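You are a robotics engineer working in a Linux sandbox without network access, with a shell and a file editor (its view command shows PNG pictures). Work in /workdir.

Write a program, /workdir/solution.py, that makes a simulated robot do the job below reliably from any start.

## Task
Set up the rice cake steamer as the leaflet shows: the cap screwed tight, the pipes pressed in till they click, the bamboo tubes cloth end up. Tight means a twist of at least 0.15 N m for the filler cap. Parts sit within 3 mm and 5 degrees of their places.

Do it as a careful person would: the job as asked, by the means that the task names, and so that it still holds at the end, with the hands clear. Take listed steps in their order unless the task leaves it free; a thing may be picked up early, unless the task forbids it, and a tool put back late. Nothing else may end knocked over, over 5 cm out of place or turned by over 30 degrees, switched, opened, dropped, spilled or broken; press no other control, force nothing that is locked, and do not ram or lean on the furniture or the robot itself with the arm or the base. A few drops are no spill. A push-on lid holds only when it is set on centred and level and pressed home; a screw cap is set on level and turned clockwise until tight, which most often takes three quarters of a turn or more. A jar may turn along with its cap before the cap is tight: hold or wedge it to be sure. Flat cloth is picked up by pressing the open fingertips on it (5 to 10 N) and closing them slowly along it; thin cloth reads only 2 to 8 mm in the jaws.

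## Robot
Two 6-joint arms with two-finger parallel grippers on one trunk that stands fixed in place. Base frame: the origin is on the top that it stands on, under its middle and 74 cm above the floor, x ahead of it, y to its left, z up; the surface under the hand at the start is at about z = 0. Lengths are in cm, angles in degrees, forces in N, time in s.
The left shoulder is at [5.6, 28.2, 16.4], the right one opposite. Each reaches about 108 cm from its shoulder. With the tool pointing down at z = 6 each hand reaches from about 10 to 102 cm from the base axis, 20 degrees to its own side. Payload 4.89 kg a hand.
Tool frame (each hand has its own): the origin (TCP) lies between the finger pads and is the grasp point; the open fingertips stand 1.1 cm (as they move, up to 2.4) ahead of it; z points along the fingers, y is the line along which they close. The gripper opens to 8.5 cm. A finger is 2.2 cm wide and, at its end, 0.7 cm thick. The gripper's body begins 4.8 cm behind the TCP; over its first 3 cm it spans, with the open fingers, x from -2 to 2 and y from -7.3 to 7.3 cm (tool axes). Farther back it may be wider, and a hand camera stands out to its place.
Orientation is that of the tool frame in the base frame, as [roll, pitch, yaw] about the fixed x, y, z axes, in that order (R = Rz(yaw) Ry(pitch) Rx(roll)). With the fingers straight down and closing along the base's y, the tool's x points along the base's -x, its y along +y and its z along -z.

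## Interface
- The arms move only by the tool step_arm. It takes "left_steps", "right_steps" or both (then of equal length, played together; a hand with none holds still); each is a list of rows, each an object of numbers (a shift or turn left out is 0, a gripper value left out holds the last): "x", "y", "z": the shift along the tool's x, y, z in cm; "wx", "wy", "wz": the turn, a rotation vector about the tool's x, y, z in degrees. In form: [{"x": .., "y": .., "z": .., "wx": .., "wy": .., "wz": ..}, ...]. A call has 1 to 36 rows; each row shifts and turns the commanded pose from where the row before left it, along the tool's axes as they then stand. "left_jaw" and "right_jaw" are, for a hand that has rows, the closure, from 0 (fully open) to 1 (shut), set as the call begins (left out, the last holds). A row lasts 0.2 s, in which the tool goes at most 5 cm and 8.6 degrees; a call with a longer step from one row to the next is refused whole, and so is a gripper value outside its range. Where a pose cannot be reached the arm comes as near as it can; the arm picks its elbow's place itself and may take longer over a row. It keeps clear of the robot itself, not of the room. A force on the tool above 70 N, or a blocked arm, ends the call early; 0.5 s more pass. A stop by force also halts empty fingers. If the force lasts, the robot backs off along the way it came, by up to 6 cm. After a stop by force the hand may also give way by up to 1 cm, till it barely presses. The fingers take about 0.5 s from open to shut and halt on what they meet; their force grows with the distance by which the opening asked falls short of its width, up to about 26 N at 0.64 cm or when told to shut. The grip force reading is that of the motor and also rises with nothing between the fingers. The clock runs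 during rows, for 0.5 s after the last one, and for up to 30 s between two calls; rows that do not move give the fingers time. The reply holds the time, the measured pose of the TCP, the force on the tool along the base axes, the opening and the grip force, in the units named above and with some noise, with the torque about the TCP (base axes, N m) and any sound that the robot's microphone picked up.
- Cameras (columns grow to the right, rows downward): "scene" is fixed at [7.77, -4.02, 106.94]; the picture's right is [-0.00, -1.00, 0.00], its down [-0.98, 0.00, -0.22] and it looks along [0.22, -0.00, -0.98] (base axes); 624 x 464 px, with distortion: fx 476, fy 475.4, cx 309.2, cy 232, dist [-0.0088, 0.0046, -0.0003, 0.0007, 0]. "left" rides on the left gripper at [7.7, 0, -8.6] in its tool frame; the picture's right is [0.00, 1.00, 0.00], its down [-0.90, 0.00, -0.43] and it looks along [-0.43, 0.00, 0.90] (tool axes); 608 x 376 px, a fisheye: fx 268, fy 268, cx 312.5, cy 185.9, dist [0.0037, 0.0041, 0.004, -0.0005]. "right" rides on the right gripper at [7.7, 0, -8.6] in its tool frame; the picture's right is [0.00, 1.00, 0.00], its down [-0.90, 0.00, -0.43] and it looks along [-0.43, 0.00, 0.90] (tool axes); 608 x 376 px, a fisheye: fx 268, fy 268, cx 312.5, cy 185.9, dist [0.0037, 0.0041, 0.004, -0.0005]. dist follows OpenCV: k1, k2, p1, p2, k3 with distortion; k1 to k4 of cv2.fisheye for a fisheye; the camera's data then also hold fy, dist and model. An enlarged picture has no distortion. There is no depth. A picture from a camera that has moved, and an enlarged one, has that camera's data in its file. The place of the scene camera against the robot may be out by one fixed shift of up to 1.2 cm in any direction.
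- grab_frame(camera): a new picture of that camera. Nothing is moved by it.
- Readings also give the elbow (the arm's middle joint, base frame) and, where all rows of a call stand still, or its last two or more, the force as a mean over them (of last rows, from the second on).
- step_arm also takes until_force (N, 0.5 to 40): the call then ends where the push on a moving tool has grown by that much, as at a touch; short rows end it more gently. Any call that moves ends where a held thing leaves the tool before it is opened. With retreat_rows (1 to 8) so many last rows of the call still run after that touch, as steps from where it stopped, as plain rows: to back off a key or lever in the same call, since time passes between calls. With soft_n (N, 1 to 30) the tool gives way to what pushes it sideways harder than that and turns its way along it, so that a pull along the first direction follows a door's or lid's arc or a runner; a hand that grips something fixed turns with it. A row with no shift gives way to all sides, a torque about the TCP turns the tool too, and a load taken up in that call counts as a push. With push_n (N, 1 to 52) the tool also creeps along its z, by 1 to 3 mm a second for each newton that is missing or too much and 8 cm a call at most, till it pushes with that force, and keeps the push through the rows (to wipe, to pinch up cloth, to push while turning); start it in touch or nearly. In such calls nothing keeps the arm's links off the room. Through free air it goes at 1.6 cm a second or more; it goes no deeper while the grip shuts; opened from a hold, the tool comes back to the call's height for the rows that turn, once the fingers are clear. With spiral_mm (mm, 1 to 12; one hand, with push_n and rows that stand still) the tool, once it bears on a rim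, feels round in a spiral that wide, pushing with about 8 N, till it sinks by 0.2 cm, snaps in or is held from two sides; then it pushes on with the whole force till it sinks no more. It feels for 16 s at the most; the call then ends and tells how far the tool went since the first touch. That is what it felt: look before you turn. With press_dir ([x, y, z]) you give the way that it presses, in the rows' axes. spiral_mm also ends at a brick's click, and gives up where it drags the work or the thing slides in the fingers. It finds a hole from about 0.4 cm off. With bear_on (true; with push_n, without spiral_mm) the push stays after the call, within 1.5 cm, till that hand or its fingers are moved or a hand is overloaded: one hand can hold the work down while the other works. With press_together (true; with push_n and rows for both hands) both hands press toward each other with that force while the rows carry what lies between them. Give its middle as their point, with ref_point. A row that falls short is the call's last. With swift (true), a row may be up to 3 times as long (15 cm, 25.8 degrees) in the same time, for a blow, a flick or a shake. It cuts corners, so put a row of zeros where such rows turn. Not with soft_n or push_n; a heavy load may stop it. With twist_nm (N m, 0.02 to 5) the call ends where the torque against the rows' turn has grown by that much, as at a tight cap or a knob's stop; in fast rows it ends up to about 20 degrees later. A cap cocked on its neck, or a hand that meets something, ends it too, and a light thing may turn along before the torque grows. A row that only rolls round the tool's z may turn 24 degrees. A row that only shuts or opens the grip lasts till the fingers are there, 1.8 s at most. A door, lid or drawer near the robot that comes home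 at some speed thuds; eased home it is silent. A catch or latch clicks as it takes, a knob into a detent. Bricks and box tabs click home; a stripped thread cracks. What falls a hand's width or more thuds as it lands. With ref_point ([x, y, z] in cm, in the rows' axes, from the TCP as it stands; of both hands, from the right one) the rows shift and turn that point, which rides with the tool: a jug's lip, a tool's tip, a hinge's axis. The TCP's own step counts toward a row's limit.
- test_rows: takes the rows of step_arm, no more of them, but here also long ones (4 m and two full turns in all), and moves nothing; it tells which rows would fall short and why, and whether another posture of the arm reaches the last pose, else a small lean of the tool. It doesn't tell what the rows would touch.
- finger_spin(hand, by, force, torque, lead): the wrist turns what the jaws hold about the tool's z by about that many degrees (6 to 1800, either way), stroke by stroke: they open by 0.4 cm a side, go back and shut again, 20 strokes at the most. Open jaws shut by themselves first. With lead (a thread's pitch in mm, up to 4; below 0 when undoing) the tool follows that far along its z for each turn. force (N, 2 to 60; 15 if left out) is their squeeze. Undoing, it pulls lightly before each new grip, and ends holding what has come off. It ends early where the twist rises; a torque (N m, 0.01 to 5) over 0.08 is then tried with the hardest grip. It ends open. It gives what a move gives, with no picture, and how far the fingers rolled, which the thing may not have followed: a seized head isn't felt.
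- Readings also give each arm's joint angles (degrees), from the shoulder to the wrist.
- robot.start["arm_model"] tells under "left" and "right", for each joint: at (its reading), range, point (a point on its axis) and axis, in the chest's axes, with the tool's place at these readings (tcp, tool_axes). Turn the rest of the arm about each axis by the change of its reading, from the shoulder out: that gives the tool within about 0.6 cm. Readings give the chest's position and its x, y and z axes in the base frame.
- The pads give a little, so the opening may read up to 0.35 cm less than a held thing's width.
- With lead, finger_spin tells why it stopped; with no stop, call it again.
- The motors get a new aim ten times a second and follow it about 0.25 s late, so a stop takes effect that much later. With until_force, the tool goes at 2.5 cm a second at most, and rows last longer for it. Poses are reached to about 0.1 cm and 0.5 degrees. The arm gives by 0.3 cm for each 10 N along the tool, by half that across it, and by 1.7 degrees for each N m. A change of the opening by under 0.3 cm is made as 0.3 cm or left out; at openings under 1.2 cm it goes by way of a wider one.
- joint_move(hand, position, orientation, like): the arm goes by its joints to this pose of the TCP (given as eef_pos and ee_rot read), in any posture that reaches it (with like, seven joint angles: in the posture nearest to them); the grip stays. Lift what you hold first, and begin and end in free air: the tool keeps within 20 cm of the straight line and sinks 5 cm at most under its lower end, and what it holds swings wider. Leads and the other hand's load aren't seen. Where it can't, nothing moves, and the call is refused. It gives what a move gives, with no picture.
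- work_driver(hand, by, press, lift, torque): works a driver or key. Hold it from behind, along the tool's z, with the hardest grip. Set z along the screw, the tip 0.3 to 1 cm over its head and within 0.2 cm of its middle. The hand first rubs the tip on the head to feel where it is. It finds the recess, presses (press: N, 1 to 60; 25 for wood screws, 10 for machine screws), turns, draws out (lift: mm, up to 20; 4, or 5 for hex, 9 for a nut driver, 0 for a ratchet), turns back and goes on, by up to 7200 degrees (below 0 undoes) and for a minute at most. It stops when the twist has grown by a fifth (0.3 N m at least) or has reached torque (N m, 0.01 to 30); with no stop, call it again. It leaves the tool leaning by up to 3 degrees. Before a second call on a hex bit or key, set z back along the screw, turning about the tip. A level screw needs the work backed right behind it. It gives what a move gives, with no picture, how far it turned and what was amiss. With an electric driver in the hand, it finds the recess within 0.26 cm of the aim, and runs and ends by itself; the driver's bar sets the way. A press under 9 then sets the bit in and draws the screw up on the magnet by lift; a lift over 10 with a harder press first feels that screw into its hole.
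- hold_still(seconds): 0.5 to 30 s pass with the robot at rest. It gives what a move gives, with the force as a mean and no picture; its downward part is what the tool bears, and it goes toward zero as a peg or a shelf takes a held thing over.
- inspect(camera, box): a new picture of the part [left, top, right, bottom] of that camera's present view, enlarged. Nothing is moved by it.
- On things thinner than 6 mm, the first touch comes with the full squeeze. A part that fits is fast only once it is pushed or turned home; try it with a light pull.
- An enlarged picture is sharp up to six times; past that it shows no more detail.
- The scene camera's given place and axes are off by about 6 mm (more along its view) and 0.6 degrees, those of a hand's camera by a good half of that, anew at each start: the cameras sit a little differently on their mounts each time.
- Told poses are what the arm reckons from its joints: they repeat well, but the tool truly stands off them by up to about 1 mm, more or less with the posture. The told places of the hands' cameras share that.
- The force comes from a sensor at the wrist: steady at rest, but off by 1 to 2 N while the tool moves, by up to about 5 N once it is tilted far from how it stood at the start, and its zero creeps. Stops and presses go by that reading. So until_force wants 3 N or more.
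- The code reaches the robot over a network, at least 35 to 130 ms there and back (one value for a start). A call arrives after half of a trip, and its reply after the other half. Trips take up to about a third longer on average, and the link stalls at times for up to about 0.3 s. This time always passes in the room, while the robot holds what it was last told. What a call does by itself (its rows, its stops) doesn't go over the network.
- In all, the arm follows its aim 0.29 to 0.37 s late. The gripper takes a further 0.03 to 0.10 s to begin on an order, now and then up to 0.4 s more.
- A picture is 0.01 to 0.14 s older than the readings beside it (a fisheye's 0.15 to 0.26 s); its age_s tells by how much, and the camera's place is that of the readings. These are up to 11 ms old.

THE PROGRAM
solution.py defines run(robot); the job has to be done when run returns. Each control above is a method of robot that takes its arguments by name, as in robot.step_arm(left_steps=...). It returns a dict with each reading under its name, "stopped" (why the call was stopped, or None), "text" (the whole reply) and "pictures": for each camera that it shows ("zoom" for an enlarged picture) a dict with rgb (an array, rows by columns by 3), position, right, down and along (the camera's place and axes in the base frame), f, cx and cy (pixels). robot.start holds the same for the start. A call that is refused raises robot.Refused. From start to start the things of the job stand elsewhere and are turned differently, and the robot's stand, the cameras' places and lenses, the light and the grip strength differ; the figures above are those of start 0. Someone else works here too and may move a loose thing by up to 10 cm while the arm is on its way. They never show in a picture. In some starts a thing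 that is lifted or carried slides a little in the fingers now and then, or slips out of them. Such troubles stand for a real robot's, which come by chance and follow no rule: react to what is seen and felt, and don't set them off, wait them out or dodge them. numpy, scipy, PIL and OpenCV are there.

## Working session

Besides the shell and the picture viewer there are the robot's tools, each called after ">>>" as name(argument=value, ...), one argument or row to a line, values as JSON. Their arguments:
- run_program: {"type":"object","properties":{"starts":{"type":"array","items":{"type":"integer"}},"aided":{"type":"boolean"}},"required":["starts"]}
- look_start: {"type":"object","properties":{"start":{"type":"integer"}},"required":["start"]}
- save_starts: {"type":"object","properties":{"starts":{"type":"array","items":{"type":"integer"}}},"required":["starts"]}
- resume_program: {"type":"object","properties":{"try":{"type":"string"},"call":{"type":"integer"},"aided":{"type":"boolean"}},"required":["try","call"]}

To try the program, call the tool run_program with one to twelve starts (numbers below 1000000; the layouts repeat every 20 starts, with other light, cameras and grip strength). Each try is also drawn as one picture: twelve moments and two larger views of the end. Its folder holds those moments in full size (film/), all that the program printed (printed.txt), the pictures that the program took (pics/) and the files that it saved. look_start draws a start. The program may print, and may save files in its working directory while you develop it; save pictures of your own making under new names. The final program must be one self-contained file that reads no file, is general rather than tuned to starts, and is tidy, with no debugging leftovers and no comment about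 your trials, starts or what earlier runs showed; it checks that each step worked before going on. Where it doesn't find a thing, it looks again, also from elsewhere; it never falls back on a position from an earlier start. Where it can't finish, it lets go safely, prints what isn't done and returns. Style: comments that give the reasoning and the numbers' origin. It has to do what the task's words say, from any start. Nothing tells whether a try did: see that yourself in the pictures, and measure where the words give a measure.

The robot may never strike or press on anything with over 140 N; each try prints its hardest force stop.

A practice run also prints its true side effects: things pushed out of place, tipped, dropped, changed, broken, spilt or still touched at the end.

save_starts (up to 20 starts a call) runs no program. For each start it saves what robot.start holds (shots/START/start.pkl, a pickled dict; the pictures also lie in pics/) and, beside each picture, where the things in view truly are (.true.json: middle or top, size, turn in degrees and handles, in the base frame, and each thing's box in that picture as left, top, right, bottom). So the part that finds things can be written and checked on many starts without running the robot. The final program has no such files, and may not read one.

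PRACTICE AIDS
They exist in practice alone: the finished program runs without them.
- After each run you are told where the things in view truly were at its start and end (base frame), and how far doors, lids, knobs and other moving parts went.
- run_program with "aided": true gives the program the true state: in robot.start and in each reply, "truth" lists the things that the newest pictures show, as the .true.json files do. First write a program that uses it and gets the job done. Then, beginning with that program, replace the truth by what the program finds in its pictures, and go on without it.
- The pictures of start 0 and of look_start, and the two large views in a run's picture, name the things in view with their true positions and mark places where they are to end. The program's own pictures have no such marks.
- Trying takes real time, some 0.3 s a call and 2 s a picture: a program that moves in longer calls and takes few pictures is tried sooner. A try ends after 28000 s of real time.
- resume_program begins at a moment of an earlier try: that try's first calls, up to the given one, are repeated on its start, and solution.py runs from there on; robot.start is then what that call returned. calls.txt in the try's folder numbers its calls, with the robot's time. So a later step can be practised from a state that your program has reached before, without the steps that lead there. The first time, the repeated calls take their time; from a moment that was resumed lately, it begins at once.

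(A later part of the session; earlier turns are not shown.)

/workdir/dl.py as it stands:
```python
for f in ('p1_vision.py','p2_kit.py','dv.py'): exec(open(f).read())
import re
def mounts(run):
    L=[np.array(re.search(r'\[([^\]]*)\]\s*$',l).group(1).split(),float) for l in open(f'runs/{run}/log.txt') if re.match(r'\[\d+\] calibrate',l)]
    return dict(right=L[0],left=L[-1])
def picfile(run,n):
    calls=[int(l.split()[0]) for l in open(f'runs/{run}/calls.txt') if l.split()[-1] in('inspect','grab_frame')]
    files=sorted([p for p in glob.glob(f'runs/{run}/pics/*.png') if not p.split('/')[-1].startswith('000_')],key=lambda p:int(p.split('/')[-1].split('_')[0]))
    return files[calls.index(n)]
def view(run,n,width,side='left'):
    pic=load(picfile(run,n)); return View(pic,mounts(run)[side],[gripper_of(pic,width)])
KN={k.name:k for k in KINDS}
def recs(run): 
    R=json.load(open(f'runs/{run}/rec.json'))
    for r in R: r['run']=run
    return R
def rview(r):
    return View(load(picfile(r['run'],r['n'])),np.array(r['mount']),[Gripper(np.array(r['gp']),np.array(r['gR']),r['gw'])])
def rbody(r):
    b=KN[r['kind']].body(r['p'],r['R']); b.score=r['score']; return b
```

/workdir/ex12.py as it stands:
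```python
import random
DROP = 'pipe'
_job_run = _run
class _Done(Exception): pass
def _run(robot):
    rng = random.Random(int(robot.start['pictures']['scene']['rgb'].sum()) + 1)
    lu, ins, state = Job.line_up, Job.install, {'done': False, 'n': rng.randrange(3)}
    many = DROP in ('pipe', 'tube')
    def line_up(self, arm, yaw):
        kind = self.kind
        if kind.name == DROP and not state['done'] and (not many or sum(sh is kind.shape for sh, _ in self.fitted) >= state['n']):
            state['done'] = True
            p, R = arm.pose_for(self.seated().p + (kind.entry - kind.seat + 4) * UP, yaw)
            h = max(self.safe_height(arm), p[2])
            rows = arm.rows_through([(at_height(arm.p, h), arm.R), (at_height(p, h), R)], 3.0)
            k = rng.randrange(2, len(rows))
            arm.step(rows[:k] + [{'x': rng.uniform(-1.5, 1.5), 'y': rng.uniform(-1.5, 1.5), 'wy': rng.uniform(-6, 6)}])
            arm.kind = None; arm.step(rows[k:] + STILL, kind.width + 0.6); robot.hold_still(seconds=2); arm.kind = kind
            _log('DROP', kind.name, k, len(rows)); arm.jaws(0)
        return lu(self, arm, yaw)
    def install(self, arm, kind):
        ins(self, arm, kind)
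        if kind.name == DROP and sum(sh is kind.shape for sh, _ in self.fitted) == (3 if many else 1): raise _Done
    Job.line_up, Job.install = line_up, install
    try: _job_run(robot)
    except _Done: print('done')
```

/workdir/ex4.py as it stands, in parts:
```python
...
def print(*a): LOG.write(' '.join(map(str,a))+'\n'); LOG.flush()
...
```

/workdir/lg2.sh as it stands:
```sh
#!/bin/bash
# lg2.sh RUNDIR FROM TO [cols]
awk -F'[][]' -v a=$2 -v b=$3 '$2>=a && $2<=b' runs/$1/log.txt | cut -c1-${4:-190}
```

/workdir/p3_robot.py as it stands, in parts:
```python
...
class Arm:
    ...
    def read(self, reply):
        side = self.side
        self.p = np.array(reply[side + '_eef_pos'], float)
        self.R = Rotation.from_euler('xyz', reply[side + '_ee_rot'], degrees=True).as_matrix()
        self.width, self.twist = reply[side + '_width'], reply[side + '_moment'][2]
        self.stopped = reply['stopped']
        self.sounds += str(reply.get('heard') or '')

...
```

>>> run_program(
  starts=[2,3,5,6],
  aided=true,
)

```text
start 2: the program ran to its end; ended at 925 s after 513 calls; force stops 0; side effects: none; picture: runs/050_start2/film.png
truly, at the start (base frame, cm): tin boiler middle [36.2, 1.9, 5.5], turned -93.0 degrees; bamboo tube middle [35.2, -20.3, 6.4], turned -84.0 degrees; bamboo tube middle [36.1, -28.7, 6.4], turned -84.0 degrees; bamboo tube middle [37.1, -37.2, 6.4], turned -84.0 degrees; filler sieve middle [32.2, 30.4, 2.1], turned -100.0 degrees; steam pipe middle [45.4, 41.8, 3.1], turned -100.0 degrees; steam pipe middle [43.9, 33.5, 3.1], turned -100.0 degrees; steam pipe middle [42.5, 25.1, 3.1], turned -100.0 degrees; filler cap middle [33.9, 40.3, 2.1], turned -100.0 degrees; steamer leaflet middle [65.6,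 1.6, 13.3], turned -90.0 degrees; yellow t-shirt middle [51.0, 63.3, 2.6], its own corners (two of the hem, then the upper outer ends) [[47.5, 65.0, 0.2], [46.1, 63.1, 0.2], [50.9, 54.6, 0.1], [42.3, 73.0, 0.1]], the middle of its top edge [52.0, 68.6, 0.2], 24% lying open; beige parts tray middle [40.0, 34.2, 0.8], turned -100.0 degrees; beige peg tray middle [36.1, -28.7, 1.1], turned -84.0 degrees
truly, at the end (base frame, cm): tin boiler middle [36.2, 1.8, 5.5], turned -93.0 degrees; bamboo tube middle [35.2, -20.3, 6.4], turned -84.0 degrees; bamboo tube middle [36.1, -28.7, 6.4], turned -84.0 degrees; bamboo tube middle [37.1, -37.2, 6.4], turned -84.0 degrees; steam pipe middle [32.9, -3.2, 11.2], turned -44.0 degrees; steam pipe middle [36.6, 12.7, 1.2], turned -123.0 degrees; steam pipe middle [42.2, 1.5, 11.2], turned -104.0 degrees; filler cap middle [36.2, 1.8, 11.6], turned 165.0 degrees; beige parts tray middle [40.0, 34.2, 0.8], turned -100.0 degrees; yellow t-shirt middle [51.0, 63.3, 2.6], its own corners (two of the hem, then the upper outer ends) [[47.5, 65.0, 0.2], [46.1, 63.1, 0.2], [50.9, 54.6, 0.1], [42.3, 73.0, 0.1]], the middle of its top edge [52.0, 68.6, 0.2], 24% lying open; beige peg tray middle [36.1, -28.7, 1.1], turned -84.0 degrees
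the pipe slipped out of the fingers; trying again
something was in the way of the left hand; trying again
something was in the way of the left hand; trying again
something was in the way of the left hand; trying again
something was in the way of the left hand; trying again
Stopping: something was in the way of the left hand. Not fitted: pipe, tube, tube, tube

start 3: the program ran to its end; ended at 1061 s after 610 calls; force stops 0; side effects: none; picture: runs/050_start3/film.png
truly, at the start (base frame, cm): tin boiler middle [32.5, -8.0, 5.5], turned -86.0 degrees; bamboo tube middle [32.5, -29.8, 6.4], turned -88.0 degrees; bamboo tube middle [32.8, -38.3, 6.4], turned -88.0 degrees; bamboo tube middle [33.1, -46.8, 6.4], turned -88.0 degrees; filler sieve middle [26.6, 20.3, 2.1], turned -103.0 degrees; steam pipe middle [40.4, 30.9, 3.1], turned -103.0 degrees; steam pipe middle [38.4, 22.6, 3.1], turned -103.0 degrees; steam pipe middle [36.5, 14.4, 3.1], turned -103.0 degrees; filler cap middle [28.9, 30.0, 2.1], turned -103.0 degrees; steamer leaflet middle [60.7, -9.5, 13.3], turned -90.0 degrees; yellow t-shirt middle [46.0, 53.3, 2.6], its own corners (two of the hem, then the upper outer ends) [[42.5, 55.0, 0.2], [41.1, 53.1, 0.2], [45.9, 44.6, 0.1], [37.3, 63.0, 0.1]], the middle of its top edge [47.0, 58.6, 0.2], 24% lying open
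truly, at the end (base frame, cm): tin boiler middle [33.3, -9.7, 5.5], turned -92.0 degrees; bamboo tube middle [32.5, -29.8, 6.4], turned -88.0 degrees; bamboo tube middle [32.8, -38.3, 6.4], turned -88.0 degrees; bamboo tube middle [33.1, -46.8, 6.4], turned -88.0 degrees; steam pipe middle [30.1, -14.8, 11.2], turned -45.0 degrees; steam pipe middle [30.4, -4.4, 11.2], turned -29.0 degrees; steam pipe middle [39.3, -9.8, 11.2], turned -104.0 degrees; filler cap middle [33.3, -9.7, 11.6], turned 159.0 degrees; steamer leaflet middle [60.7, -9.5, 13.3], turned -90.0 degrees; beige peg tray middle [32.8, -38.3, 1.1], turned -88.0 degrees; beige parts tray middle [34.5, 23.5, 0.8], turned -103.0 degrees
the pipe slipped out of the fingers; trying again
something was in the way of the left hand; trying again
the pipe slipped out of the fingers; trying again
something was in the way of the left hand; trying again
done

start 5: the program ran to its end; ended at 656 s after 380 calls; force stops 0; side effects: none; picture: runs/050_start5/film.png
truly, at the start (base frame, cm): tin boiler middle [35.7, 2.3, 5.5], turned -88.0 degrees; bamboo tube middle [35.1, -21.2, 6.4], turned -84.0 degrees; bamboo tube middle [36.0, -29.6, 6.4], turned -84.0 degrees; bamboo tube middle [36.9, -38.1, 6.4], turned -84.0 degrees; filler sieve middle [31.0, 31.2, 2.1], turned -98.0 degrees; steam pipe middle [43.7, 43.0, 3.1], turned -98.0 degrees; steam pipe middle [42.6, 34.6, 3.1], turned -98.0 degrees; steam pipe middle [41.4, 26.2, 3.1], turned -98.0 degrees; filler cap middle [32.4, 41.1, 2.1], turned -98.0 degrees; yellow t-shirt middle [51.0, 63.3, 2.6], its own corners (two of the hem, then the upper outer ends) [[47.5, 65.0, 0.2], [46.1, 63.1, 0.2], [50.9, 54.6, 0.1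], [42.3, 73.0, 0.1]], the middle of its top edge [52.0, 68.6, 0.2], 24% lying open; beige parts tray middle [38.6, 35.2, 0.8], turned -98.0 degrees; steamer leaflet middle [65.6, 1.6, 13.3], turned -90.0 degrees
truly, at the end (base frame, cm): tin boiler middle [35.7, 2.2, 5.5], turned -88.0 degrees; bamboo tube middle [35.1, -21.2, 6.4], turned -84.0 degrees; bamboo tube middle [36.0, -29.6, 6.4], turned -84.0 degrees; bamboo tube middle [36.9, -38.1, 6.4], turned -84.0 degrees; steam pipe middle [41.7, 2.4, 11.2], turned -97.0 degrees; steam pipe middle [32.8, -3.0, 11.2], turned -36.0 degrees; steam pipe middle [32.5, 7.4, 11.2], turned 126.0 degrees; filler cap middle [35.7, 2.2, 11.6], turned 166.0 degrees; steamer leaflet middle [65.6, 1.6, 13.3], turned -90.0 degrees; beige peg tray middle [36.0, -29.6, 1.1], turned -84.0 degrees; beige parts tray middle [38.6, 35.2, 0.8], turned -98.0 degrees
the pipe slipped out of the fingers; trying again
done

start 6: the program ran to its end; ended at 679 s after 389 calls; force stops 0; side effects: none; picture: runs/050_start6/film.png
truly, at the start (base frame, cm): tin boiler middle [31.9, -8.4, 5.5], turned -95.0 degrees; bamboo tube middle [32.0, -29.2, 6.4], turned -90.0 degrees; bamboo tube middle [32.0, -37.7, 6.4], turned -90.0 degrees; bamboo tube middle [32.0, -46.2, 6.4], turned -90.0 degrees; filler sieve middle [26.0, 19.7, 2.1], turned -102.0 degrees; steam pipe middle [39.6, 30.5, 3.1], turned -102.0 degrees; steam pipe middle [37.8, 22.2, 3.1], turned -102.0 degrees; steam pipe middle [36.0, 13.9, 3.1], turned -102.0 degrees; filler cap middle [28.1, 29.4, 2.1], turned -102.0 degrees; steamer leaflet middle [60.6, -8.4, 13.3], turned -90.0 degrees; beige parts tray middle [33.9, 23.1, 0.8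], turned -102.0 degrees; beige peg tray middle [32.0, -37.7, 1.1], turned -90.0 degrees; yellow t-shirt middle [46.0, 53.3, 2.6], its own corners (two of the hem, then the upper outer ends) [[42.5, 55.0, 0.2], [41.1, 53.1, 0.2], [45.9, 44.6, 0.1], [37.3, 63.0, 0.1]], the middle of its top edge [47.0, 58.6, 0.2], 24% lying open
truly, at the end (base frame, cm): tin boiler middle [31.8, -8.5, 5.5], turned -96.0 degrees; bamboo tube middle [32.0, -29.2, 6.4], turned -90.0 degrees; bamboo tube middle [32.0, -37.7, 6.4], turned -90.0 degrees; bamboo tube middle [32.0, -46.2, 6.4], turned -90.0 degrees; steam pipe middle [29.3, -3.0, 11.2], turned -30.0 degrees; steam pipe middle [28.3, -13.3, 11.2], turned -48.0 degrees; steam pipe middle [37.8, -9.0, 11.2], turned -108.0 degrees; filler cap middle [31.8, -8.5, 11.6], turned 163.0 degrees; steamer leaflet middle [60.6, -8.4, 13.3], turned -90.0 degrees; beige peg tray middle [32.0, -37.7, 1.1], turned -90.0 degrees; beige parts tray middle [33.9, 23.1, 0.8], turned -102.0 degrees
the sieve is no longer where it was; trying again
the pipe slipped out of the fingers; trying again
done
```

```bash
cd /workdir && for s in 2 3; do echo == $s; awk '/DROP/{f=1} f' runs/050_start$s/log.txt | grep "DROP\|TROUBLE in install\|find_near ('p\|find_standing ('p\|survey\|pick \|examine \|OK" | grep -v " fit " | cut -c1-150 | head -34; done
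```

```text
== 2
[233] DROP pipe 9 15
[234] TROUBLE in install the pipe slipped out of the fingers
[238] survey p [36.2   1.86 -0.  ] tilt 0.1 sc 0.59 ev 310 err [ 0.    0.06 -0.  ] yawerr -0.4 tyaw -93.0
[241] survey p [36.18  1.86  0.02] tilt 0.1 sc 0.61 ev 329 err [-0.02  0.06  0.02] yawerr -0.3 tyaw -93.0
[244] survey p [36.16  1.86 -0.02] tilt 0.1 sc 0.62 ev 330 err [-0.04  0.06 -0.02] yawerr -0.4 tyaw -93.0
[245] examine pipe right False None
[285] find_near ('p [34.62 14.23  1.61] tilt 99.3 sc 0.38 ev 76 pipe err [ 0.02  0.   -0.01] ttilt 100 tfoot -1.1 tyaw -123.0', (array([35.3, 13.4,  0
[289] TROUBLE in pick something was in the way of the left hand
[289] TROUBLE in install something was in the way of the left hand
[293] survey p [36.19  1.84  0.  ] tilt 0.1 sc 0.60 ev 319 err [-0.01  0.04  0.  ] yawerr -0.4 tyaw -93.0
[296] survey p [36.2   1.86  0.04] tilt 0.1 sc 0.61 ev 333 err [-0.    0.06  0.04] yawerr -0.4 tyaw -93.0
[299] survey p [36.19  1.83 -0.03] tilt 0.0 sc 0.62 ev 324 err [-0.01  0.03 -0.03] yawerr -0.4 tyaw -93.0
[300] examine pipe right False None
[341] find_near ('p [34.61 14.24  1.67] tilt 99.4 sc 0.40 ev 82 pipe err [0.01 0.01 0.05] ttilt 100 tfoot -1.1 tyaw -123.0', (array([35.3, 13.7,  0.2]
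[345] TROUBLE in pick something was in the way of the left hand
[345] TROUBLE in install something was in the way of the left hand
[349] survey p [36.18  1.84  0.01] tilt 0.0 sc 0.60 ev 318 err [-0.02  0.04  0.01] yawerr -0.4 tyaw -93.0
[352] survey p [36.21  1.85  0.02] tilt 0.1 sc 0.61 ev 333 err [0.01 0.05 0.02] yawerr -0.4 tyaw -93.0
[355] survey p [36.18  1.88 -0.03] tilt 0.1 sc 0.63 ev 335 err [-0.02  0.08 -0.03] yawerr -0.4 tyaw -93.0
[356] examine pipe right False None
[396] find_near ('p [34.6  14.23  1.67] tilt 99.5 sc 0.39 ev 78 pipe err [-0.    0.    0.05] ttilt 100 tfoot -1.1 tyaw -123.0', (array([35. , 13.7,  0
[400] TROUBLE in pick something was in the way of the left hand
[400] TROUBLE in install something was in the way of the left hand
[404] survey p [36.21  1.87  0.01] tilt 0.1 sc 0.59 ev 309 err [0.01 0.07 0.01] yawerr -0.4 tyaw -93.0
[407] survey p [36.21  1.87  0.02] tilt 0.1 sc 0.62 ev 336 err [0.01 0.07 0.02] yawerr -0.4 tyaw -93.0
[410] survey p [36.17  1.86 -0.05] tilt 0.1 sc 0.62 ev 325 err [-0.03  0.06 -0.05] yawerr -0.4 tyaw -93.0
[411] examine pipe right False None
[450] find_near ('p [34.62 14.25  1.64] tilt 99.5 sc 0.39 ev 81 pipe err [0.02 0.02 0.02] ttilt 100 tfoot -1.1 tyaw -123.0', (array([35.3, 13.7,  0.2]
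[454] TROUBLE in pick something was in the way of the left hand
[454] TROUBLE in install something was in the way of the left hand
[458] survey p [36.2   1.85 -0.  ] tilt 0.1 sc 0.59 ev 314 err [-0.    0.05 -0.  ] yawerr -0.4 tyaw -93.0
[461] survey p [36.2   1.87  0.02] tilt 0.1 sc 0.60 ev 324 err [0.   0.07 0.02] yawerr -0.4 tyaw -93.0
[464] survey p [36.18  1.84 -0.03] tilt 0.1 sc 0.63 ev 332 err [-0.02  0.04 -0.03] yawerr -0.4 tyaw -93.0
[465] examine pipe right False None
== 3
[145] DROP pipe 10 18
[146] TROUBLE in install the pipe slipped out of the fingers
[150] survey p [32.49 -8.06  0.  ] tilt 0.1 sc 0.59 ev 233 err [-0.01  0.04  0.  ] yawerr 0.2 tyaw -86.0
[153] survey p [32.53 -8.05  0.02] tilt 0.1 sc 0.59 ev 226 err [0.03 0.05 0.02] yawerr 0.4 tyaw -86.0
[156] survey p [32.44 -8.1  -0.03] tilt 0.1 sc 0.60 ev 235 err [-0.06  0.   -0.03] yawerr 0.1 tyaw -86.0
[157] examine pipe right False None
[166] find_standing ('p [40.33 31.06  0.38] tilt 0.3 sc 0.66 ev 92 pipe err [-0.05  0.16 -0.17] ttilt 0 tfoot 0.5 tyaw -103.0', ())
[179] pick pipe grasp [-0.03 -0.    4.11] [-0. -0. -1.]
[203] survey p [32.46 -8.07  0.01] tilt 0.1 sc 0.58 ev 228 err [-0.04  0.03  0.01] yawerr 0.2 tyaw -86.0
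[204] examine pipe right True p [ 29.82 -13.48   8.74] tilt 0.1 sc 0.68 ev 96 pipe err [0.02 0.02 0.09] ttilt 0 tfoot 8.6 tyaw -39.0
[204] install pipe OK
[207] find_standing ('p [36.48 14.4   0.4 ] tilt 0.1 sc 0.64 ev 89 pipe err [-0.01  0.1  -0.15] ttilt 0 tfoot 0.5 tyaw -103.0', ())
[220] pick pipe grasp [0.06 0.   4.1 ] [-0.01  0.   -1.  ]
[245] survey p [32.43 -8.05  0.  ] tilt 0.1 sc 0.59 ev 275 err [0.03 0.05 0.  ] yawerr 0.1 tyaw -86.0
[246] examine pipe right True p [38.41 -7.61  8.57] tilt 0.7 sc 0.71 ev 103 pipe err [ 0.04  0.08 -0.08] ttilt 0 tfoot 8.6 tyaw -98.0
[246] install pipe OK
[313] find_near ('p [32.12  4.65  1.68] tilt 99.7 sc 0.35 ev 70 pipe err [0.04 0.1  0.05] ttilt 100 tfoot -0.9 tyaw -49.0', (array([29.6,  2.9,  0.2])
[317] TROUBLE in pick something was in the way of the left hand
[317] TROUBLE in install something was in the way of the left hand
[386] find_near ('p [32.11  4.62  1.69] tilt 99.5 sc 0.34 ev 67 pipe err [0.04 0.07 0.07] ttilt 100 tfoot -0.9 tyaw -49.0', (array([30.2,  3.5,  0.2])
[397] TROUBLE in pick the pipe slipped out of the fingers
[397] TROUBLE in install the pipe slipped out of the fingers
[460] find_near ('p [31.13  3.99  1.61] tilt 99.4 sc 0.50 ev 139 pipe err [ 0.08 -0.01 -0.01] ttilt 100 tfoot -0.8 tyaw -49.0', (array([29.6,  2.9,  0
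[464] TROUBLE in pick something was in the way of the left hand
[464] TROUBLE in install something was in the way of the left hand
[527] find_near ('p [31.1   3.98  1.65] tilt 99.4 sc 0.51 ev 143 pipe err [ 0.05 -0.01  0.03] ttilt 100 tfoot -0.8 tyaw -49.0', (array([29.3,  2.9,  0
[550] find_near ('p [27.25 18.12  2.05] tilt 99.7 sc 0.55 ev 153 pipe err [-0.   -0.01  0.02] ttilt 100 tfoot -0.4 tyaw 161.0', (array([28.  , 20.33, 
[559] pick pipe grasp [-2.82  0.    2.13] [ 0.99 -0.   -0.13]
[567] survey p [33.24 -9.58 -0.01] tilt 0.1 sc 0.56 ev 260 err [ 0.04  0.12 -0.01] yawerr -0.1 tyaw -91.0
[586] survey p [33.26 -9.61  0.02] tilt 0.1 sc 0.61 ev 328 err [0.06 0.09 0.02] yawerr -0.1 tyaw -91.0
[587] examine pipe right True p [30.36 -4.26  8.58] tilt 0.4 sc 0.73 ev 106 pipe err [-0.03  0.13 -0.17] ttilt 0 tfoot 8.7 tyaw -29.0
[609] survey p [33.24 -9.6   0.01] tilt 0.1 sc 0.61 ev 332 err [-0.06  0.1   0.01] yawerr 0.8 tyaw -92.0
[610] examine pipe right True p [30.34 -4.3   8.68] tilt 0.4 sc 0.73 ev 106 pipe err [-0.05  0.08  0.03] ttilt 0 tfoot 8.6 tyaw -29.0
[610] install pipe OK
```

```bash
cd /workdir && mkdir -p v4 && cp p1_vision.py p2_kit.py p3_robot.py v4/ && python3 - <<'EOF'
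s=open('ex12.py').read()
s=s.replace("DROP = 'pipe'\n","DROP = None\n").replace("def _run(robot):\n","def _run(robot):\n    global DROP\n    x = [t for t in robot.start['truth'] if t['name'] == 'tin boiler'][0]['centre'][0]\n    DROP = 'sieve' if x < 30 else 'cap' if x < 34 else 'tube'\n    print('DROP', DROP)\n")
open('ex17.py','w').write(s)
EOF
./mk.sh ex17.py
```

```text
(no output)
```

>>> run_program(
  starts=[0,4,16,11,8,7,17],
  aided=true,
)

```text
start 0: the program ran to its end; ended at 305 s after 151 calls; force stops 0; side effects: none; picture: runs/051_start0/film.png
truly, at the start (base frame, cm): tin boiler middle [28.2, -9.5, 5.5], turned -90.0 degrees; bamboo tube middle [34.0, -29.0, 6.4], turned -90.0 degrees; bamboo tube middle [34.0, -37.5, 6.4], turned -90.0 degrees; bamboo tube middle [34.0, -46.0, 6.4], turned -90.0 degrees; filler sieve middle [27.0, 20.8, 2.1], turned -100.0 degrees; steam pipe middle [40.1, 32.2, 3.1], turned -100.0 degrees; steam pipe middle [38.7, 23.8, 3.1], turned -100.0 degrees; steam pipe middle [37.2, 15.4, 3.1], turned -100.0 degrees; filler cap middle [28.7, 30.6, 2.1], turned -100.0 degrees; steamer leaflet middle [60.6, -8.4, 13.3], turned -90.0 degrees; beige parts tray middle [34.7, 24.5, 0.8], turned -100.0 degrees; yellow t-shirt middle [46.0, 53.3, 2.6], its own corners (two of the hem, then the upper outer ends) [[42.5, 55.0, 0.2], [41.1, 53.1, 0.2], [45.9, 44.7, 0.1], [37.3, 63.0, 0.1]], the middle of its top edge [47.0, 58.7, 0.2], 24% lying open; beige peg tray middle [34.0, -37.5, 1.1], turned -90.0 degrees
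truly, at the end (base frame, cm): tin boiler middle [28.2, -9.4, 5.5], turned -90.0 degrees; bamboo tube middle [34.0, -29.0, 6.4], turned -90.0 degrees; bamboo tube middle [34.0, -37.5, 6.4], turned -90.0 degrees; bamboo tube middle [34.0, -46.0, 6.4], turned -90.0 degrees; filler sieve middle [28.2, -9.4, 10.6], turned -126.0 degrees; steam pipe middle [40.1, 32.2, 3.1], turned -100.0 degrees; steam pipe middle [38.7, 23.8, 3.1], turned -100.0 degrees; steam pipe middle [37.2, 15.4, 3.1], turned -100.0 degrees; filler cap middle [28.7, 30.6, 2.1], turned -100.0 degrees; steamer leaflet middle [60.6, -8.4, 13.3], turned -90.0 degrees; beige peg tray middle [34.0, -37.5, 1.1], turned -90.0 degrees
DROP sieve
the sieve slipped out of the fingers; trying again
done

start 4: the program ran to its end; ended at 196 s after 94 calls; force stops 0; side effects: none; picture: runs/051_start4/film.png
truly, at the start (base frame, cm): tin boiler middle [28.9, -8.9, 5.5], turned -88.0 degrees; bamboo tube middle [29.7, -31.9, 6.4], turned -79.0 degrees; bamboo tube middle [31.3, -40.2, 6.4], turned -79.0 degrees; bamboo tube middle [32.8, -48.6, 6.4], turned -79.0 degrees; filler sieve middle [28.1, 18.8, 2.1], turned -102.0 degrees; steam pipe middle [41.7, 29.7, 3.1], turned -102.0 degrees; steam pipe middle [39.9, 21.4, 3.1], turned -102.0 degrees; steam pipe middle [38.2, 13.1, 3.1], turned -102.0 degrees; filler cap middle [30.2, 28.6, 2.1], turned -102.0 degrees; steamer leaflet middle [60.6, -8.4, 13.3], turned -90.0 degrees; beige peg tray middle [31.3, -40.2, 1.1], turned -79.0 degrees; yellow t-shirt middle [46.0, 53.3, 2.6], its own corners (two of the hem, then the upper outer ends) [[42.5, 55.0, 0.2], [41.1, 53.1, 0.2], [45.9, 44.6, 0.1], [37.3, 63.0, 0.1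]], the middle of its top edge [47.0, 58.6, 0.2], 24% lying open; beige parts tray middle [36.0, 22.2, 0.8], turned -102.0 degrees
truly, at the end (base frame, cm): tin boiler middle [28.9, -8.9, 5.5], turned -88.0 degrees; bamboo tube middle [29.7, -31.9, 6.4], turned -79.0 degrees; bamboo tube middle [31.3, -40.2, 6.4], turned -79.0 degrees; bamboo tube middle [32.8, -48.6, 6.4], turned -79.0 degrees; filler sieve middle [28.8, -8.9, 10.6], turned -101.0 degrees; steam pipe middle [41.7, 29.7, 3.1], turned -102.0 degrees; steam pipe middle [39.9, 21.4, 3.1], turned -102.0 degrees; steam pipe middle [38.2, 13.1, 3.1], turned -102.0 degrees; filler cap middle [30.2, 28.6, 2.1], turned -102.0 degrees; steamer leaflet middle [60.6, -8.4, 13.3], turned -90.0 degrees; beige peg tray middle [31.3, -40.2, 1.1], turned -79.0 degrees; beige parts tray middle [36.0, 22.2, 0.8], turned -102.0 degrees
DROP sieve
the sieve slipped out of the fingers; trying again
done

start 16: the program ran to its end; ended at 209 s after 103 calls; force stops 0; side effects: none; picture: runs/051_start16/film.png
truly, at the start (base frame, cm): tin boiler middle [28.8, -7.4, 5.5], turned -91.0 degrees; bamboo tube middle [32.0, -30.4, 6.4], turned -96.0 degrees; bamboo tube middle [31.1, -38.8, 6.4], turned -96.0 degrees; bamboo tube middle [30.1, -47.3, 6.4], turned -96.0 degrees; filler sieve middle [26.1, 20.1, 2.1], turned -102.0 degrees; steam pipe middle [39.7, 31.0, 3.1], turned -102.0 degrees; steam pipe middle [37.9, 22.7, 3.1], turned -102.0 degrees; steam pipe middle [36.1, 14.4, 3.1], turned -102.0 degrees; filler cap middle [28.2, 29.9, 2.1], turned -102.0 degrees; steamer leaflet middle [60.5, -7.8, 13.3], turned -90.0 degrees; beige parts tray middle [34.0, 23.5, 0.8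], turned -102.0 degrees; yellow t-shirt middle [46.0, 53.3, 2.6], its own corners (two of the hem, then the upper outer ends) [[42.5, 55.0, 0.2], [41.1, 53.1, 0.2], [45.9, 44.7, 0.1], [37.3, 63.0, 0.1]], the middle of its top edge [47.0, 58.7, 0.2], 24% lying open
truly, at the end (base frame, cm): tin boiler middle [28.8, -7.4, 5.5], turned -91.0 degrees; bamboo tube middle [32.0, -30.4, 6.4], turned -96.0 degrees; bamboo tube middle [31.1, -38.8, 6.4], turned -96.0 degrees; bamboo tube middle [30.1, -47.3, 6.4], turned -96.0 degrees; filler sieve middle [28.8, -7.4, 10.6], turned -152.0 degrees; steam pipe middle [39.7, 31.0, 3.1], turned -102.0 degrees; steam pipe middle [37.9, 22.7, 3.1], turned -102.0 degrees; steam pipe middle [36.1, 14.4, 3.1], turned -102.0 degrees; filler cap middle [28.2, 29.9, 2.1], turned -102.0 degrees; steamer leaflet middle [60.5, -7.8, 13.3], turned -90.0 degrees; beige peg tray middle [31.1, -38.8, 1.1], turned -96.0 degrees; beige parts tray middle [34.0, 23.5, 0.8], turned -102.0 degrees
DROP sieve
the sieve is no longer where it was; trying again
the sieve slipped out of the fingers; trying again
done

start 11: the program ran to its end; ended at 348 s after 179 calls; force stops 0; side effects: none; picture: runs/051_start11/film.png
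truly, at the start (base frame, cm): tin boiler middle [32.6, -8.0, 5.5], turned -90.0 degrees; bamboo tube middle [32.8, -29.6, 6.4], turned -87.0 degrees; bamboo tube middle [33.2, -38.1, 6.4], turned -87.0 degrees; bamboo tube middle [33.6, -46.6, 6.4], turned -87.0 degrees; filler sieve middle [26.1, 20.1, 2.1], turned -102.0 degrees; steam pipe middle [39.7, 31.0, 3.1], turned -102.0 degrees; steam pipe middle [37.9, 22.7, 3.1], turned -102.0 degrees; steam pipe middle [36.1, 14.4, 3.1], turned -102.0 degrees; filler cap middle [28.2, 29.9, 2.1], turned -102.0 degrees; steamer leaflet middle [60.6, -8.4, 13.3], turned -90.0 degrees; yellow t-shirt middle [46.0, 53.3, 2.6], its own corners (two of the hem, then the upper outer ends) [[42.5, 55.0, 0.2], [41.1, 53.1, 0.2], [45.9, 44.6, 0.1], [37.3, 63.0, 0.1]], the middle of its top edge [47.0, 58.6, 0.2], 24% lying open; beige peg tray middle [33.2, -38.1, 1.1], turned -87.0 degrees
truly, at the end (base frame, cm): tin boiler middle [32.5, -8.1, 5.5], turned -90.0 degrees; bamboo tube middle [32.8, -29.6, 6.4], turned -87.0 degrees; bamboo tube middle [33.2, -38.1, 6.4], turned -87.0 degrees; bamboo tube middle [33.6, -46.6, 6.4], turned -87.0 degrees; filler sieve middle [32.5, -8.1, 10.6], turned -102.0 degrees; steam pipe middle [39.7, 31.0, 3.1], turned -102.0 degrees; steam pipe middle [37.9, 22.7, 3.1], turned -102.0 degrees; steam pipe middle [36.1, 14.4, 3.1], turned -102.0 degrees; filler cap middle [32.5, -8.1, 11.6], turned 166.0 degrees; steamer leaflet middle [60.6, -8.4, 13.3], turned -90.0 degrees; beige peg tray middle [33.2, -38.1, 1.1], turned -87.0 degrees; beige parts tray middle [34.0, 23.5, 0.8], turned -102.0 degrees
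DROP cap
the cap slipped out of the fingers; trying again
done

start 8: the program ran to its end; ended at 494 s after 256 calls; force stops 0; side effects: bumbong cap is still touched; picture: runs/051_start8/film.png
truly, at the start (base frame, cm): tin boiler middle [33.8, -8.0, 5.5], turned -85.0 degrees; bamboo tube middle [36.8, -30.9, 6.4], turned -87.0 degrees; bamboo tube middle [37.3, -39.4, 6.4], turned -87.0 degrees; bamboo tube middle [37.8, -47.9, 6.4], turned -87.0 degrees; filler sieve middle [30.4, 20.7, 2.1], turned -102.0 degrees; steam pipe middle [44.1, 31.5, 3.1], turned -102.0 degrees; steam pipe middle [42.3, 23.2, 3.1], turned -102.0 degrees; steam pipe middle [40.5, 14.9, 3.1], turned -102.0 degrees; filler cap middle [32.6, 30.4, 2.1], turned -102.0 degrees; steamer leaflet middle [65.6, -8.4, 13.3], turned -90.0 degrees; beige parts tray middle [38.3, 24.1, 0.8], turned -102.0 degrees; yellow t-shirt middle [51.0, 53.3, 2.6], its own corners (two of the hem, then the upper outer ends) [[47.5, 55.0, 0.2], [46.1, 53.1, 0.2], [50.9, 44.6, 0.1], [42.3, 63.0, 0.1]], the middle of its top edge [52.0, 58.6, 0.2], 24% lying open
truly, at the end (base frame, cm): tin boiler middle [34.0, -7.8, 5.5], turned -85.0 degrees; bamboo tube middle [36.8, -30.9, 6.4], turned -87.0 degrees; bamboo tube middle [37.3, -39.4, 6.4], turned -87.0 degrees; bamboo tube middle [37.8, -47.9, 6.4], turned -87.0 degrees; filler sieve middle [34.0, -7.8, 10.6], turned 105.0 degrees; steam pipe middle [44.1, 31.5, 3.1], turned -102.0 degrees; steam pipe middle [42.3, 23.2, 3.1], turned -102.0 degrees; steam pipe middle [40.5, 14.9, 3.1], turned -102.0 degrees; filler cap middle [33.1, 5.7, 8.5], turned 44.0 degrees; beige parts tray middle [38.3, 24.1, 0.8], turned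 -102.0 degrees; steamer leaflet middle [65.6, -8.4, 13.3], turned -90.0 degrees; beige peg tray middle [37.3, -39.4, 1.1], turned -87.0 degrees
DROP cap
the cap slipped out of the fingers; trying again
the cap did not go in; trying again
the cap did not go in; trying again
the cap did not go in; trying again
the cap did not go in; trying again
Stopping: the cap did not go in. Not fitted: cap, pipe, pipe, pipe, tube, tube, tube
something was in the way of the left hand; trying again
something was in the way of the left hand; trying again
something was in the way of the left hand; trying again
something was in the way of the left hand; trying again
something was in the way of the left hand; trying again
The hand could not be taken clear: something was in the way of the left hand

start 7: the program ran to its end; ended at 828 s after 474 calls; force stops 0; side effects: none; picture: runs/051_start7/film.png
truly, at the start (base frame, cm): tin boiler middle [37.5, 1.2, 5.5], turned -84.0 degrees; bamboo tube middle [36.3, -20.7, 6.4], turned -85.0 degrees; bamboo tube middle [37.1, -29.2, 6.4], turned -85.0 degrees; bamboo tube middle [37.9, -37.6, 6.4], turned -85.0 degrees; filler sieve middle [31.1, 29.9, 2.1], turned -99.0 degrees; steam pipe middle [44.2, 41.4, 3.1], turned -99.0 degrees; steam pipe middle [42.8, 33.0, 3.1], turned -99.0 degrees; steam pipe middle [41.4, 24.6, 3.1], turned -99.0 degrees; filler cap middle [32.7, 39.7, 2.1], turned -99.0 degrees; yellow t-shirt middle [51.0, 63.3, 2.6], its own corners (two of the hem, then the upper outer ends) [[47.5, 65.0, 0.2], [46.1, 63.1, 0.2], [50.9, 54.6, 0.1], [42.3, 73.0, 0.1]], the middle of its top edge [52.0, 68.6, 0.2], 24% lying open; beige parts tray middle [38.8, 33.7, 0.8], turned -99.0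 degrees; steamer leaflet middle [65.6, 1.6, 13.3], turned -90.0 degrees
truly, at the end (base frame, cm): tin boiler middle [37.5, 1.1, 5.5], turned -84.0 degrees; bamboo tube middle [35.0, -4.4, 16.1], turned -2.0 degrees; bamboo tube middle [34.0, 5.9, 16.1], turned -178.0 degrees; bamboo tube middle [43.6, 1.7, 16.1], turned -79.0 degrees; steam pipe middle [35.1, -4.4, 11.2], turned -34.0 degrees; steam pipe middle [43.5, 1.7, 11.2], turned -94.0 degrees; steam pipe middle [34.0, 6.0, 11.2], turned -154.0 degrees; filler cap middle [37.5, 1.1, 11.6], turned 166.0 degrees; steamer leaflet middle [65.6, 1.6, 13.3], turned -90.0 degrees; beige parts tray middle [38.8, 33.7, 0.8], turned -99.0 degrees; yellow t-shirt middle [51.0, 63.3, 2.6], its own corners (two of the hem, then the upper outer ends) [[47.5, 65.0, 0.2], [46.1, 63.1, 0.2], [50.9, 54.6, 0.1], [42.3, 73.0, 0.1]], the middle of its top edge [52.0, 68.6, 0.2], 24% lying open; beige peg tray middle [37.1, -29.2, 1.1], turned -85.0 degrees
DROP tube
the tube slipped out of the fingers; trying again
done

start 17: the program ran to its end; ended at 1200 s after 732 calls; force stops 0; side effects: none; picture: runs/051_start17/film.png
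truly, at the start (base frame, cm): tin boiler middle [36.0, 1.7, 5.5], turned -85.0 degrees; bamboo tube middle [37.0, -18.7, 6.4], turned -89.0 degrees; bamboo tube middle [37.1, -27.2, 6.4], turned -89.0 degrees; bamboo tube middle [37.3, -35.7, 6.4], turned -89.0 degrees; filler sieve middle [31.1, 30.1, 2.1], turned -102.0 degrees; steam pipe middle [44.7, 41.0, 3.1], turned -102.0 degrees; steam pipe middle [42.9, 32.7, 3.1], turned -102.0 degrees; steam pipe middle [41.1, 24.4, 3.1], turned -102.0 degrees; filler cap middle [33.2, 39.9, 2.1], turned -102.0 degrees; steamer leaflet middle [65.1, 3.1, 13.3], turned -91.0 degrees; yellow t-shirt middle [51.0, 63.3, 2.6], its own corners (two of the hem, then the upper outer ends) [[47.5, 65.0, 0.2], [46.1, 63.1, 0.2], [50.9, 54.6, 0.1], [42.3, 73.0, 0.1]], the middle of its top edge [52.0, 68.6, 0.2], 24% lying open; beige parts tray middle [39.0, 33.5, 0.8], turned -102.0 degrees
truly, at the end (base frame, cm): tin boiler middle [36.0, 1.7, 5.5], turned -86.0 degrees; bamboo tube middle [43.5, -7.2, 1.5], turned 122.0 degrees; bamboo tube middle [32.7, 6.6, 16.1], turned -180.0 degrees; bamboo tube middle [42.0, 2.0, 16.1], turned -75.0 degrees; steam pipe middle [42.0, 2.1, 11.2], turned -98.0 degrees; steam pipe middle [33.3, -3.7, 11.2], turned -38.0 degrees; steam pipe middle [32.7, 6.7, 11.2], turned -158.0 degrees; filler cap middle [36.0, 1.7, 11.6], turned 162.0 degrees; beige parts tray middle [39.0, 33.5, 0.8], turned -102.0 degrees; yellow t-shirt middle [51.0, 63.3, 2.6], its own corners (two of the hem, then the upper outer ends) [[47.5, 65.0, 0.2], [46.1, 63.1, 0.2], [50.9, 54.6, 0.1], [42.3, 73.0, 0.1]], the middle of its top edge [52.0, 68.6, 0.2], 24% lying open; beige peg tray middle [37.1, -27.2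, 1.1], turned -89.0 degrees
DROP tube
the tube slipped out of the fingers; trying again
no loose tube is to be seen; trying again
no loose tube is to be seen; trying again
no loose tube is to be seen; trying again
no loose tube is to be seen; trying again
no loose tube is to be seen; trying again
Stopping: no loose tube is to be seen. Not fitted: tube
```

```bash
cd /workdir && awk '/DROP/{f=1} f' runs/051_start8/log.txt | grep "DROP\|TROUBLE in install\|find_near ('p\|find_standing ('p\|pick \|examine \|OK\|compare cap\|stopped" | grep -v " fit " | cut -c1-170 | head -24; tail -5 runs/051_start8/log.txt | cut -c1-170; echo; awk '/DROP/{f=1} f' runs/051_start17/log.txt | grep "find_near\|TROUBLE in install" | cut -c1-120 | head -14
```

```text
[76] DROP cap 15 18
[77] TROUBLE in install the cap slipped out of the fingers
[88] examine cap right False None
[97] find_standing ('p [33.16  5.56  0.46] tilt 0.8 sc 0.55 ev 64 cap err [-0.03 -0.06  0.43] ttilt 180 tfoot 0.0 tyaw 44.0', ())
[108] pick cap grasp [ 0.01 -0.    2.83] [-0.01  0.   -1.  ]
[112] compare cap [-0.02  0.2   5.75]
[116] compare cap [0.06 0.02 4.  ]
[119]    step l 7 {'until_force': 4} [33.65, -8.6, 15.82] [-179.6, 4.7, -94.9] F [0.6, 0.2, 1.2] Mz 0.01 w 4.0 26.0 ['stopped in row 3 (left hand): the force on the tool 
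[123] compare cap [-0.06 -0.05  2.51]
[126] compare cap [-0.15 -0.24  2.52]
[126] TROUBLE in install the cap did not go in
[135] compare cap [-0.02  0.01  6.41]
[139] compare cap [-0.02  0.07  3.97]
[143]    step l 7 {'until_force': 4} [33.83, -8.48, 15.82] [179.9, 4.4, -95.2] F [0.7, -0.1, 1.5] Mz 0.01 w 4.0 26.4 ['stopped in row 3 (left hand): the force on the tool
[147] compare cap [0.06 0.02 2.54]
[150] compare cap [-0.03 -0.15  2.51]
[150] TROUBLE in install the cap did not go in
[159] compare cap [-0.04  0.07  6.41]
[163] compare cap [-0.01 -0.01  4.01]
[169]    step l 7 {'until_force': 4} [33.81, -8.59, 15.8] [-180.0, 5.0, -95.0] F [0.5, -0.2, 1.3] Mz 0.0 w 4.0 26.5 ['stopped in row 3 (left hand): the force on the tool 
[173] compare cap [ 0.07 -0.1   2.54]
[176] compare cap [-0.04 -0.26  2.51]
[176] TROUBLE in install the cap did not go in
[185] compare cap [0.1  0.01 6.25]
[253]    step l 3 {} [33.32, 5.49, 18.82] [-179.2, -0.8, 100.1] F [1.2, -0.8, -0.1] Mz -0.01 w 4.0 25.3 
[253] back_off False
[254]    step l 4 {} [33.2, 5.5, 18.81] [-179.7, -0.7, 100.1] F [0.6, -0.3, 0.2] Mz 0.0 w 4.0 26.0 
[255]    step l 26 {'until_force': 6} [33.08, 5.66, 10.26] [-179.8, -1.2, 100.1] F [1.0, 0.4, 2.0] Mz 0.02 w 4.0 25.9 ['stopped in row 22 (left hand): the force on the to
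[256]    step l 2 {} [33.08, 5.66, 10.26] [-179.8, -1.2, 100.1] F [1.0, 0.1, 1.6] Mz 0.02 w 4.0 24.9 

[284] TROUBLE in install the tube slipped out of the fingers
[301] find_near (None, (array([36.02,  1.52,  8.6 ]),))
[420] find_near (None, (array([45.2, -6.4,  0.2]),))
[434] find_near (None, (array([36.02,  1.57,  8.6 ]),))
[434] TROUBLE in install no loose tube is to be seen
[479] find_near (None, (array([45.2, -6.4,  0.2]),))
[493] find_near (None, (array([36.02,  1.57,  8.6 ]),))
[493] TROUBLE in install no loose tube is to be seen
[538] find_near (None, (array([45.2, -6.4,  0.2]),))
[552] find_near (None, (array([36.02,  1.57,  8.6 ]),))
[552] TROUBLE in install no loose tube is to be seen
[597] find_near (None, (array([45.2, -6.4,  0.2]),))
[611] find_near (None, (array([36.02,  1.57,  8.6 ]),))
[611] TROUBLE in install no loose tube is to be seen
```

```bash
cd /workdir && ./lg2.sh 051_start17 414 420 170 | grep -v "step r [23] " | tail -16; ls runs/051_start17/pics | grep -E "^(41[4-9]|420)_"
```

```text
[415]    step r 14 {'right_jaw': 0.0} [45.35, -6.42, 26.51] [179.6, 0.3, 109.9] F [0.1, -0.2, -0.5] Mz -0.01 w 8.51 0.0 
[417]    step r 21 {'right_jaw': 0.0} [45.15, -6.4, 26.58] [179.7, -0.2, -110.2] F [0.5, 0.2, 0.3] Mz 0.03 w 8.51 0.0 
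[419]    step r 12 {'right_jaw': 0.0} [45.22, -6.39, 26.55] [179.8, 0.0, -179.8] F [0.8, 0.0, 0.8] Mz 0.01 w 8.51 0.2 
[420]   fit 3 pin_down_fallen from sc 0.10 p [49.14 -5.34  0.29] tilt 19.8 sc 0.03 ev -44 tube err [4.04 0.61 4.41] ttilt 90 tfoot -0.6 tyaw 122.0
[420]   fit 3 pin_down_fallen from sc 0.17 p [ 43.71 -10.9    0.97] tilt 23.0 sc 0.17 ev -8 tube err [ 1.65 -1.87  4.97] ttilt 90 tfoot -0.6 tyaw 122.0
[420]   fit 3 pin_down_fallen from sc 0.28 p [ 38.41 -10.58   1.4 ] tilt 88.7 sc 0.21 ev 3 tube err [-0.04 -0.2   0.04] ttilt 90 tfoot -0.6 tyaw 122.0
[420]   fit 3 pin_down_fallen from sc 0.29 p [ 38.41 -10.58   1.41] tilt 88.7 sc 0.21 ev 2 tube err [-0.04 -0.2   0.04] ttilt 90 tfoot -0.6 tyaw 122.0
[420]   fit 3 pin_down_fallen from sc 0.30 p [ 38.41 -10.58   1.42] tilt 88.8 sc 0.24 ev 9 tube err [-0.04 -0.2   0.04] ttilt 90 tfoot -0.6 tyaw 122.0
[420]   fit 3 pin_down_fallen from sc 0.19 p [40.99  2.48  2.41] tilt 92.1 sc 0.06 ev -29 tube err [0.82 4.72 0.7 ] ttilt 90 tfoot -0.6 tyaw 122.0
[420] find_near (None, (array([45.2, -6.4,  0.2]),))
418_zoom.json
418_zoom.png
419_zoom.json
419_zoom.png
```

```bash
cd /workdir && ls runs/051_start17/pics | grep -E "^4(0|1|2)[0-9]_.*png" | tr '\n' ' '; python3 - <<'EOF'
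import cv2,numpy as np,glob
fs=sorted(glob.glob('runs/051_start17/pics/4[12]*_zoom.png'))
fs=[f for f in fs if 413<=int(f.split('/')[-1][:3])<=421][:4]
print(fs)
cv2.imwrite('view/t17.png',np.hstack([cv2.resize(cv2.imread(f),(330,300)) for f in fs]))
EOF
```

```text
404_zoom.png 405_zoom.png 409_zoom.png 410_zoom.png 418_zoom.png 419_zoom.png 423_zoom.png 424_zoom.png 426_right.png 427_zoom.png 428_zoom.png 429_zoom.png ['runs/051_start17/pics/418_zoom.png', 'runs/051_start17/pics/419_zoom.png']
```

View /workdir/view/t17.png

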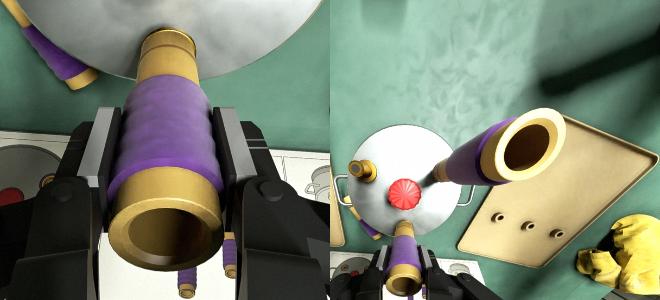

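```bash
cd /workdir && cat t_near.py | head -60; grep -h "find_near ('p" runs/04*/log.txt runs/05*/log.txt runs/039*/log.txt | awk '{for(i=1;i<=NF;i++) if($i=="sc") print $(i+4),$(i+1),$(i+3)}' | sort -k3 -n | awk '{printf "%s %s %s; ",$1,$2,$3}' | cut -c1-900
```

```text
exec(open('dl.py').read())
import sys,multiprocessing as mp
def cases(run,kind,limit=99):
    L=open(f'runs/{run}/log.txt').read().split('\n'); out=[]; seen=[]; yaw=0
    for i,l in enumerate(L):
        m=re.search(r'survey p \[([^\]]*)\].*yawerr (\S+) tyaw (\S+)',l)
        if m: yaw=float(m.group(3))+90; bp=np.array(m.group(1).split(),float)
        m=re.match(r'\[(\d+)\] find_near .*array\(\[([^\]]*)\]',l)
        if m:
            pl=np.array(m.group(2).split(','),float)
            if any(apart(pl,s)<1.5 for s in seen): continue
            seen.append(pl)
            e=re.search(r'p \[([^\]]*)\] tilt.*err \[([^\]]*)\] ttilt (\d+)',L[i-1]); 
            out.append((run,kind,int(m.group(1)),pl,yaw,bp,L[i-1]))
    return out[:limit]
def colour_share(views,kind,b):
    r=np.interp(kind.mark,kind.shape.outer[:,1],kind.shape.outer[:,0])
    pts=np.array([b.point(kind.mark+dz) for dz in np.arange(-1.5,0.9,0.2)])
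    return np.mean([kind.coloured(v.colours(pts)).mean() for v in views])
def work(c):
    run,kn,n,pl,yaw,bp,line=c; kind=KN[kn]
    vs=[view(run,k,8.5) for k in (n-4,n-2,n)]
    if pl[2]>5:
        sh=grid(LID.radius,0.2)
        for s,o in BARE_BOILER[1:]: sh=sh[np.linalg.norm(sh-turn(yaw*UP)@o,axis=1)>s.radius+0.8]
    else: sh=grid(2.4,0.15)
    b=pin_down_fallen(vs,kind,pl,sh)
    k=[q for q in KINDS if q is kind][0]
    e=re.search(r'p \[([^\]]*)\] tilt.*err \[([^\]]*)\] ttilt (\d+)',line)
    return run,n,pl,b.score,b.tilt(),b.point(kind.mark),colour_share(vs,kind,b),b.lowest()
if __name__=='__main__':
    C=[c for c in cases('037_start1','sieve')+cases('037_start2','sieve') if c[2] in (314,168,142,162,226)]+cases('038_start4','sieve',1)+cases('038_start7','sieve',1)+cases('038_start2','sieve',1)+cases('038_start1','sieve',1)+cases('033_start5','sieve')+cases('035_start10','pipe',2)
    print(len(C))
    with mp.Pool(2) as P: R=P.map(work,C)
    pickle.dump(R,open('near.pkl','wb'))
    for r in sorted(R,key=lambda r:-r[3])[:32]: print(r[0],r[1],'sc %.2f tilt %.0f'%(r[3],r[4]),r[5].round(1),'col %.2f low %.1f'%(r[6],r[7]), 'off %.1f'%apart(r[2],r[5]))
pipe 0.34 67; pipe 0.35 70; sieve 0.35 72; sieve 0.35 74; pipe 0.38 76; sieve 0.35 77; pipe 0.39 78; pipe 0.39 78; sieve 0.36 78; sieve 0.36 78; sieve 0.36 78; sieve 0.36 79; sieve 0.36 79; sieve 0.36 80; pipe 0.39 81; pipe 0.40 82; sieve 0.37 83; sieve 0.41 113; sieve 0.42 118; sieve 0.42 120; sieve 0.44 125; pipe 0.47 126; sieve 0.44 130; pipe 0.50 138; pipe 0.50 139; pipe 0.52 141; pipe 0.52 141; pipe 0.52 142; sieve 0.47 142; pipe 0.51 143; pipe 0.53 143; pipe 0.53 144; pipe 0.53 144; pipe 0.53 145; pipe 0.54 147; pipe 0.54 147; pipe 0.51 148; pipe 0.54 148; pipe 0.54 148; pipe 0.54 149; pipe 0.54 150; pipe 0.54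 150; pipe 0.55 151; pipe 0.55 151; pipe 0.55 151; pipe 0.55 152; sieve 0.47 152; sieve 0.57 152; pipe 0.55 153; pipe 0.55 153; pipe 0.55 153; pipe 0.55 153; pipe 0.55 153; pipe 0.55 154; pipe 0.55 155; pipe 0.56 156; pipe 0.53 157; pipe 0.56 157; pipe 0.56 158; pipe 0.56 158;
```

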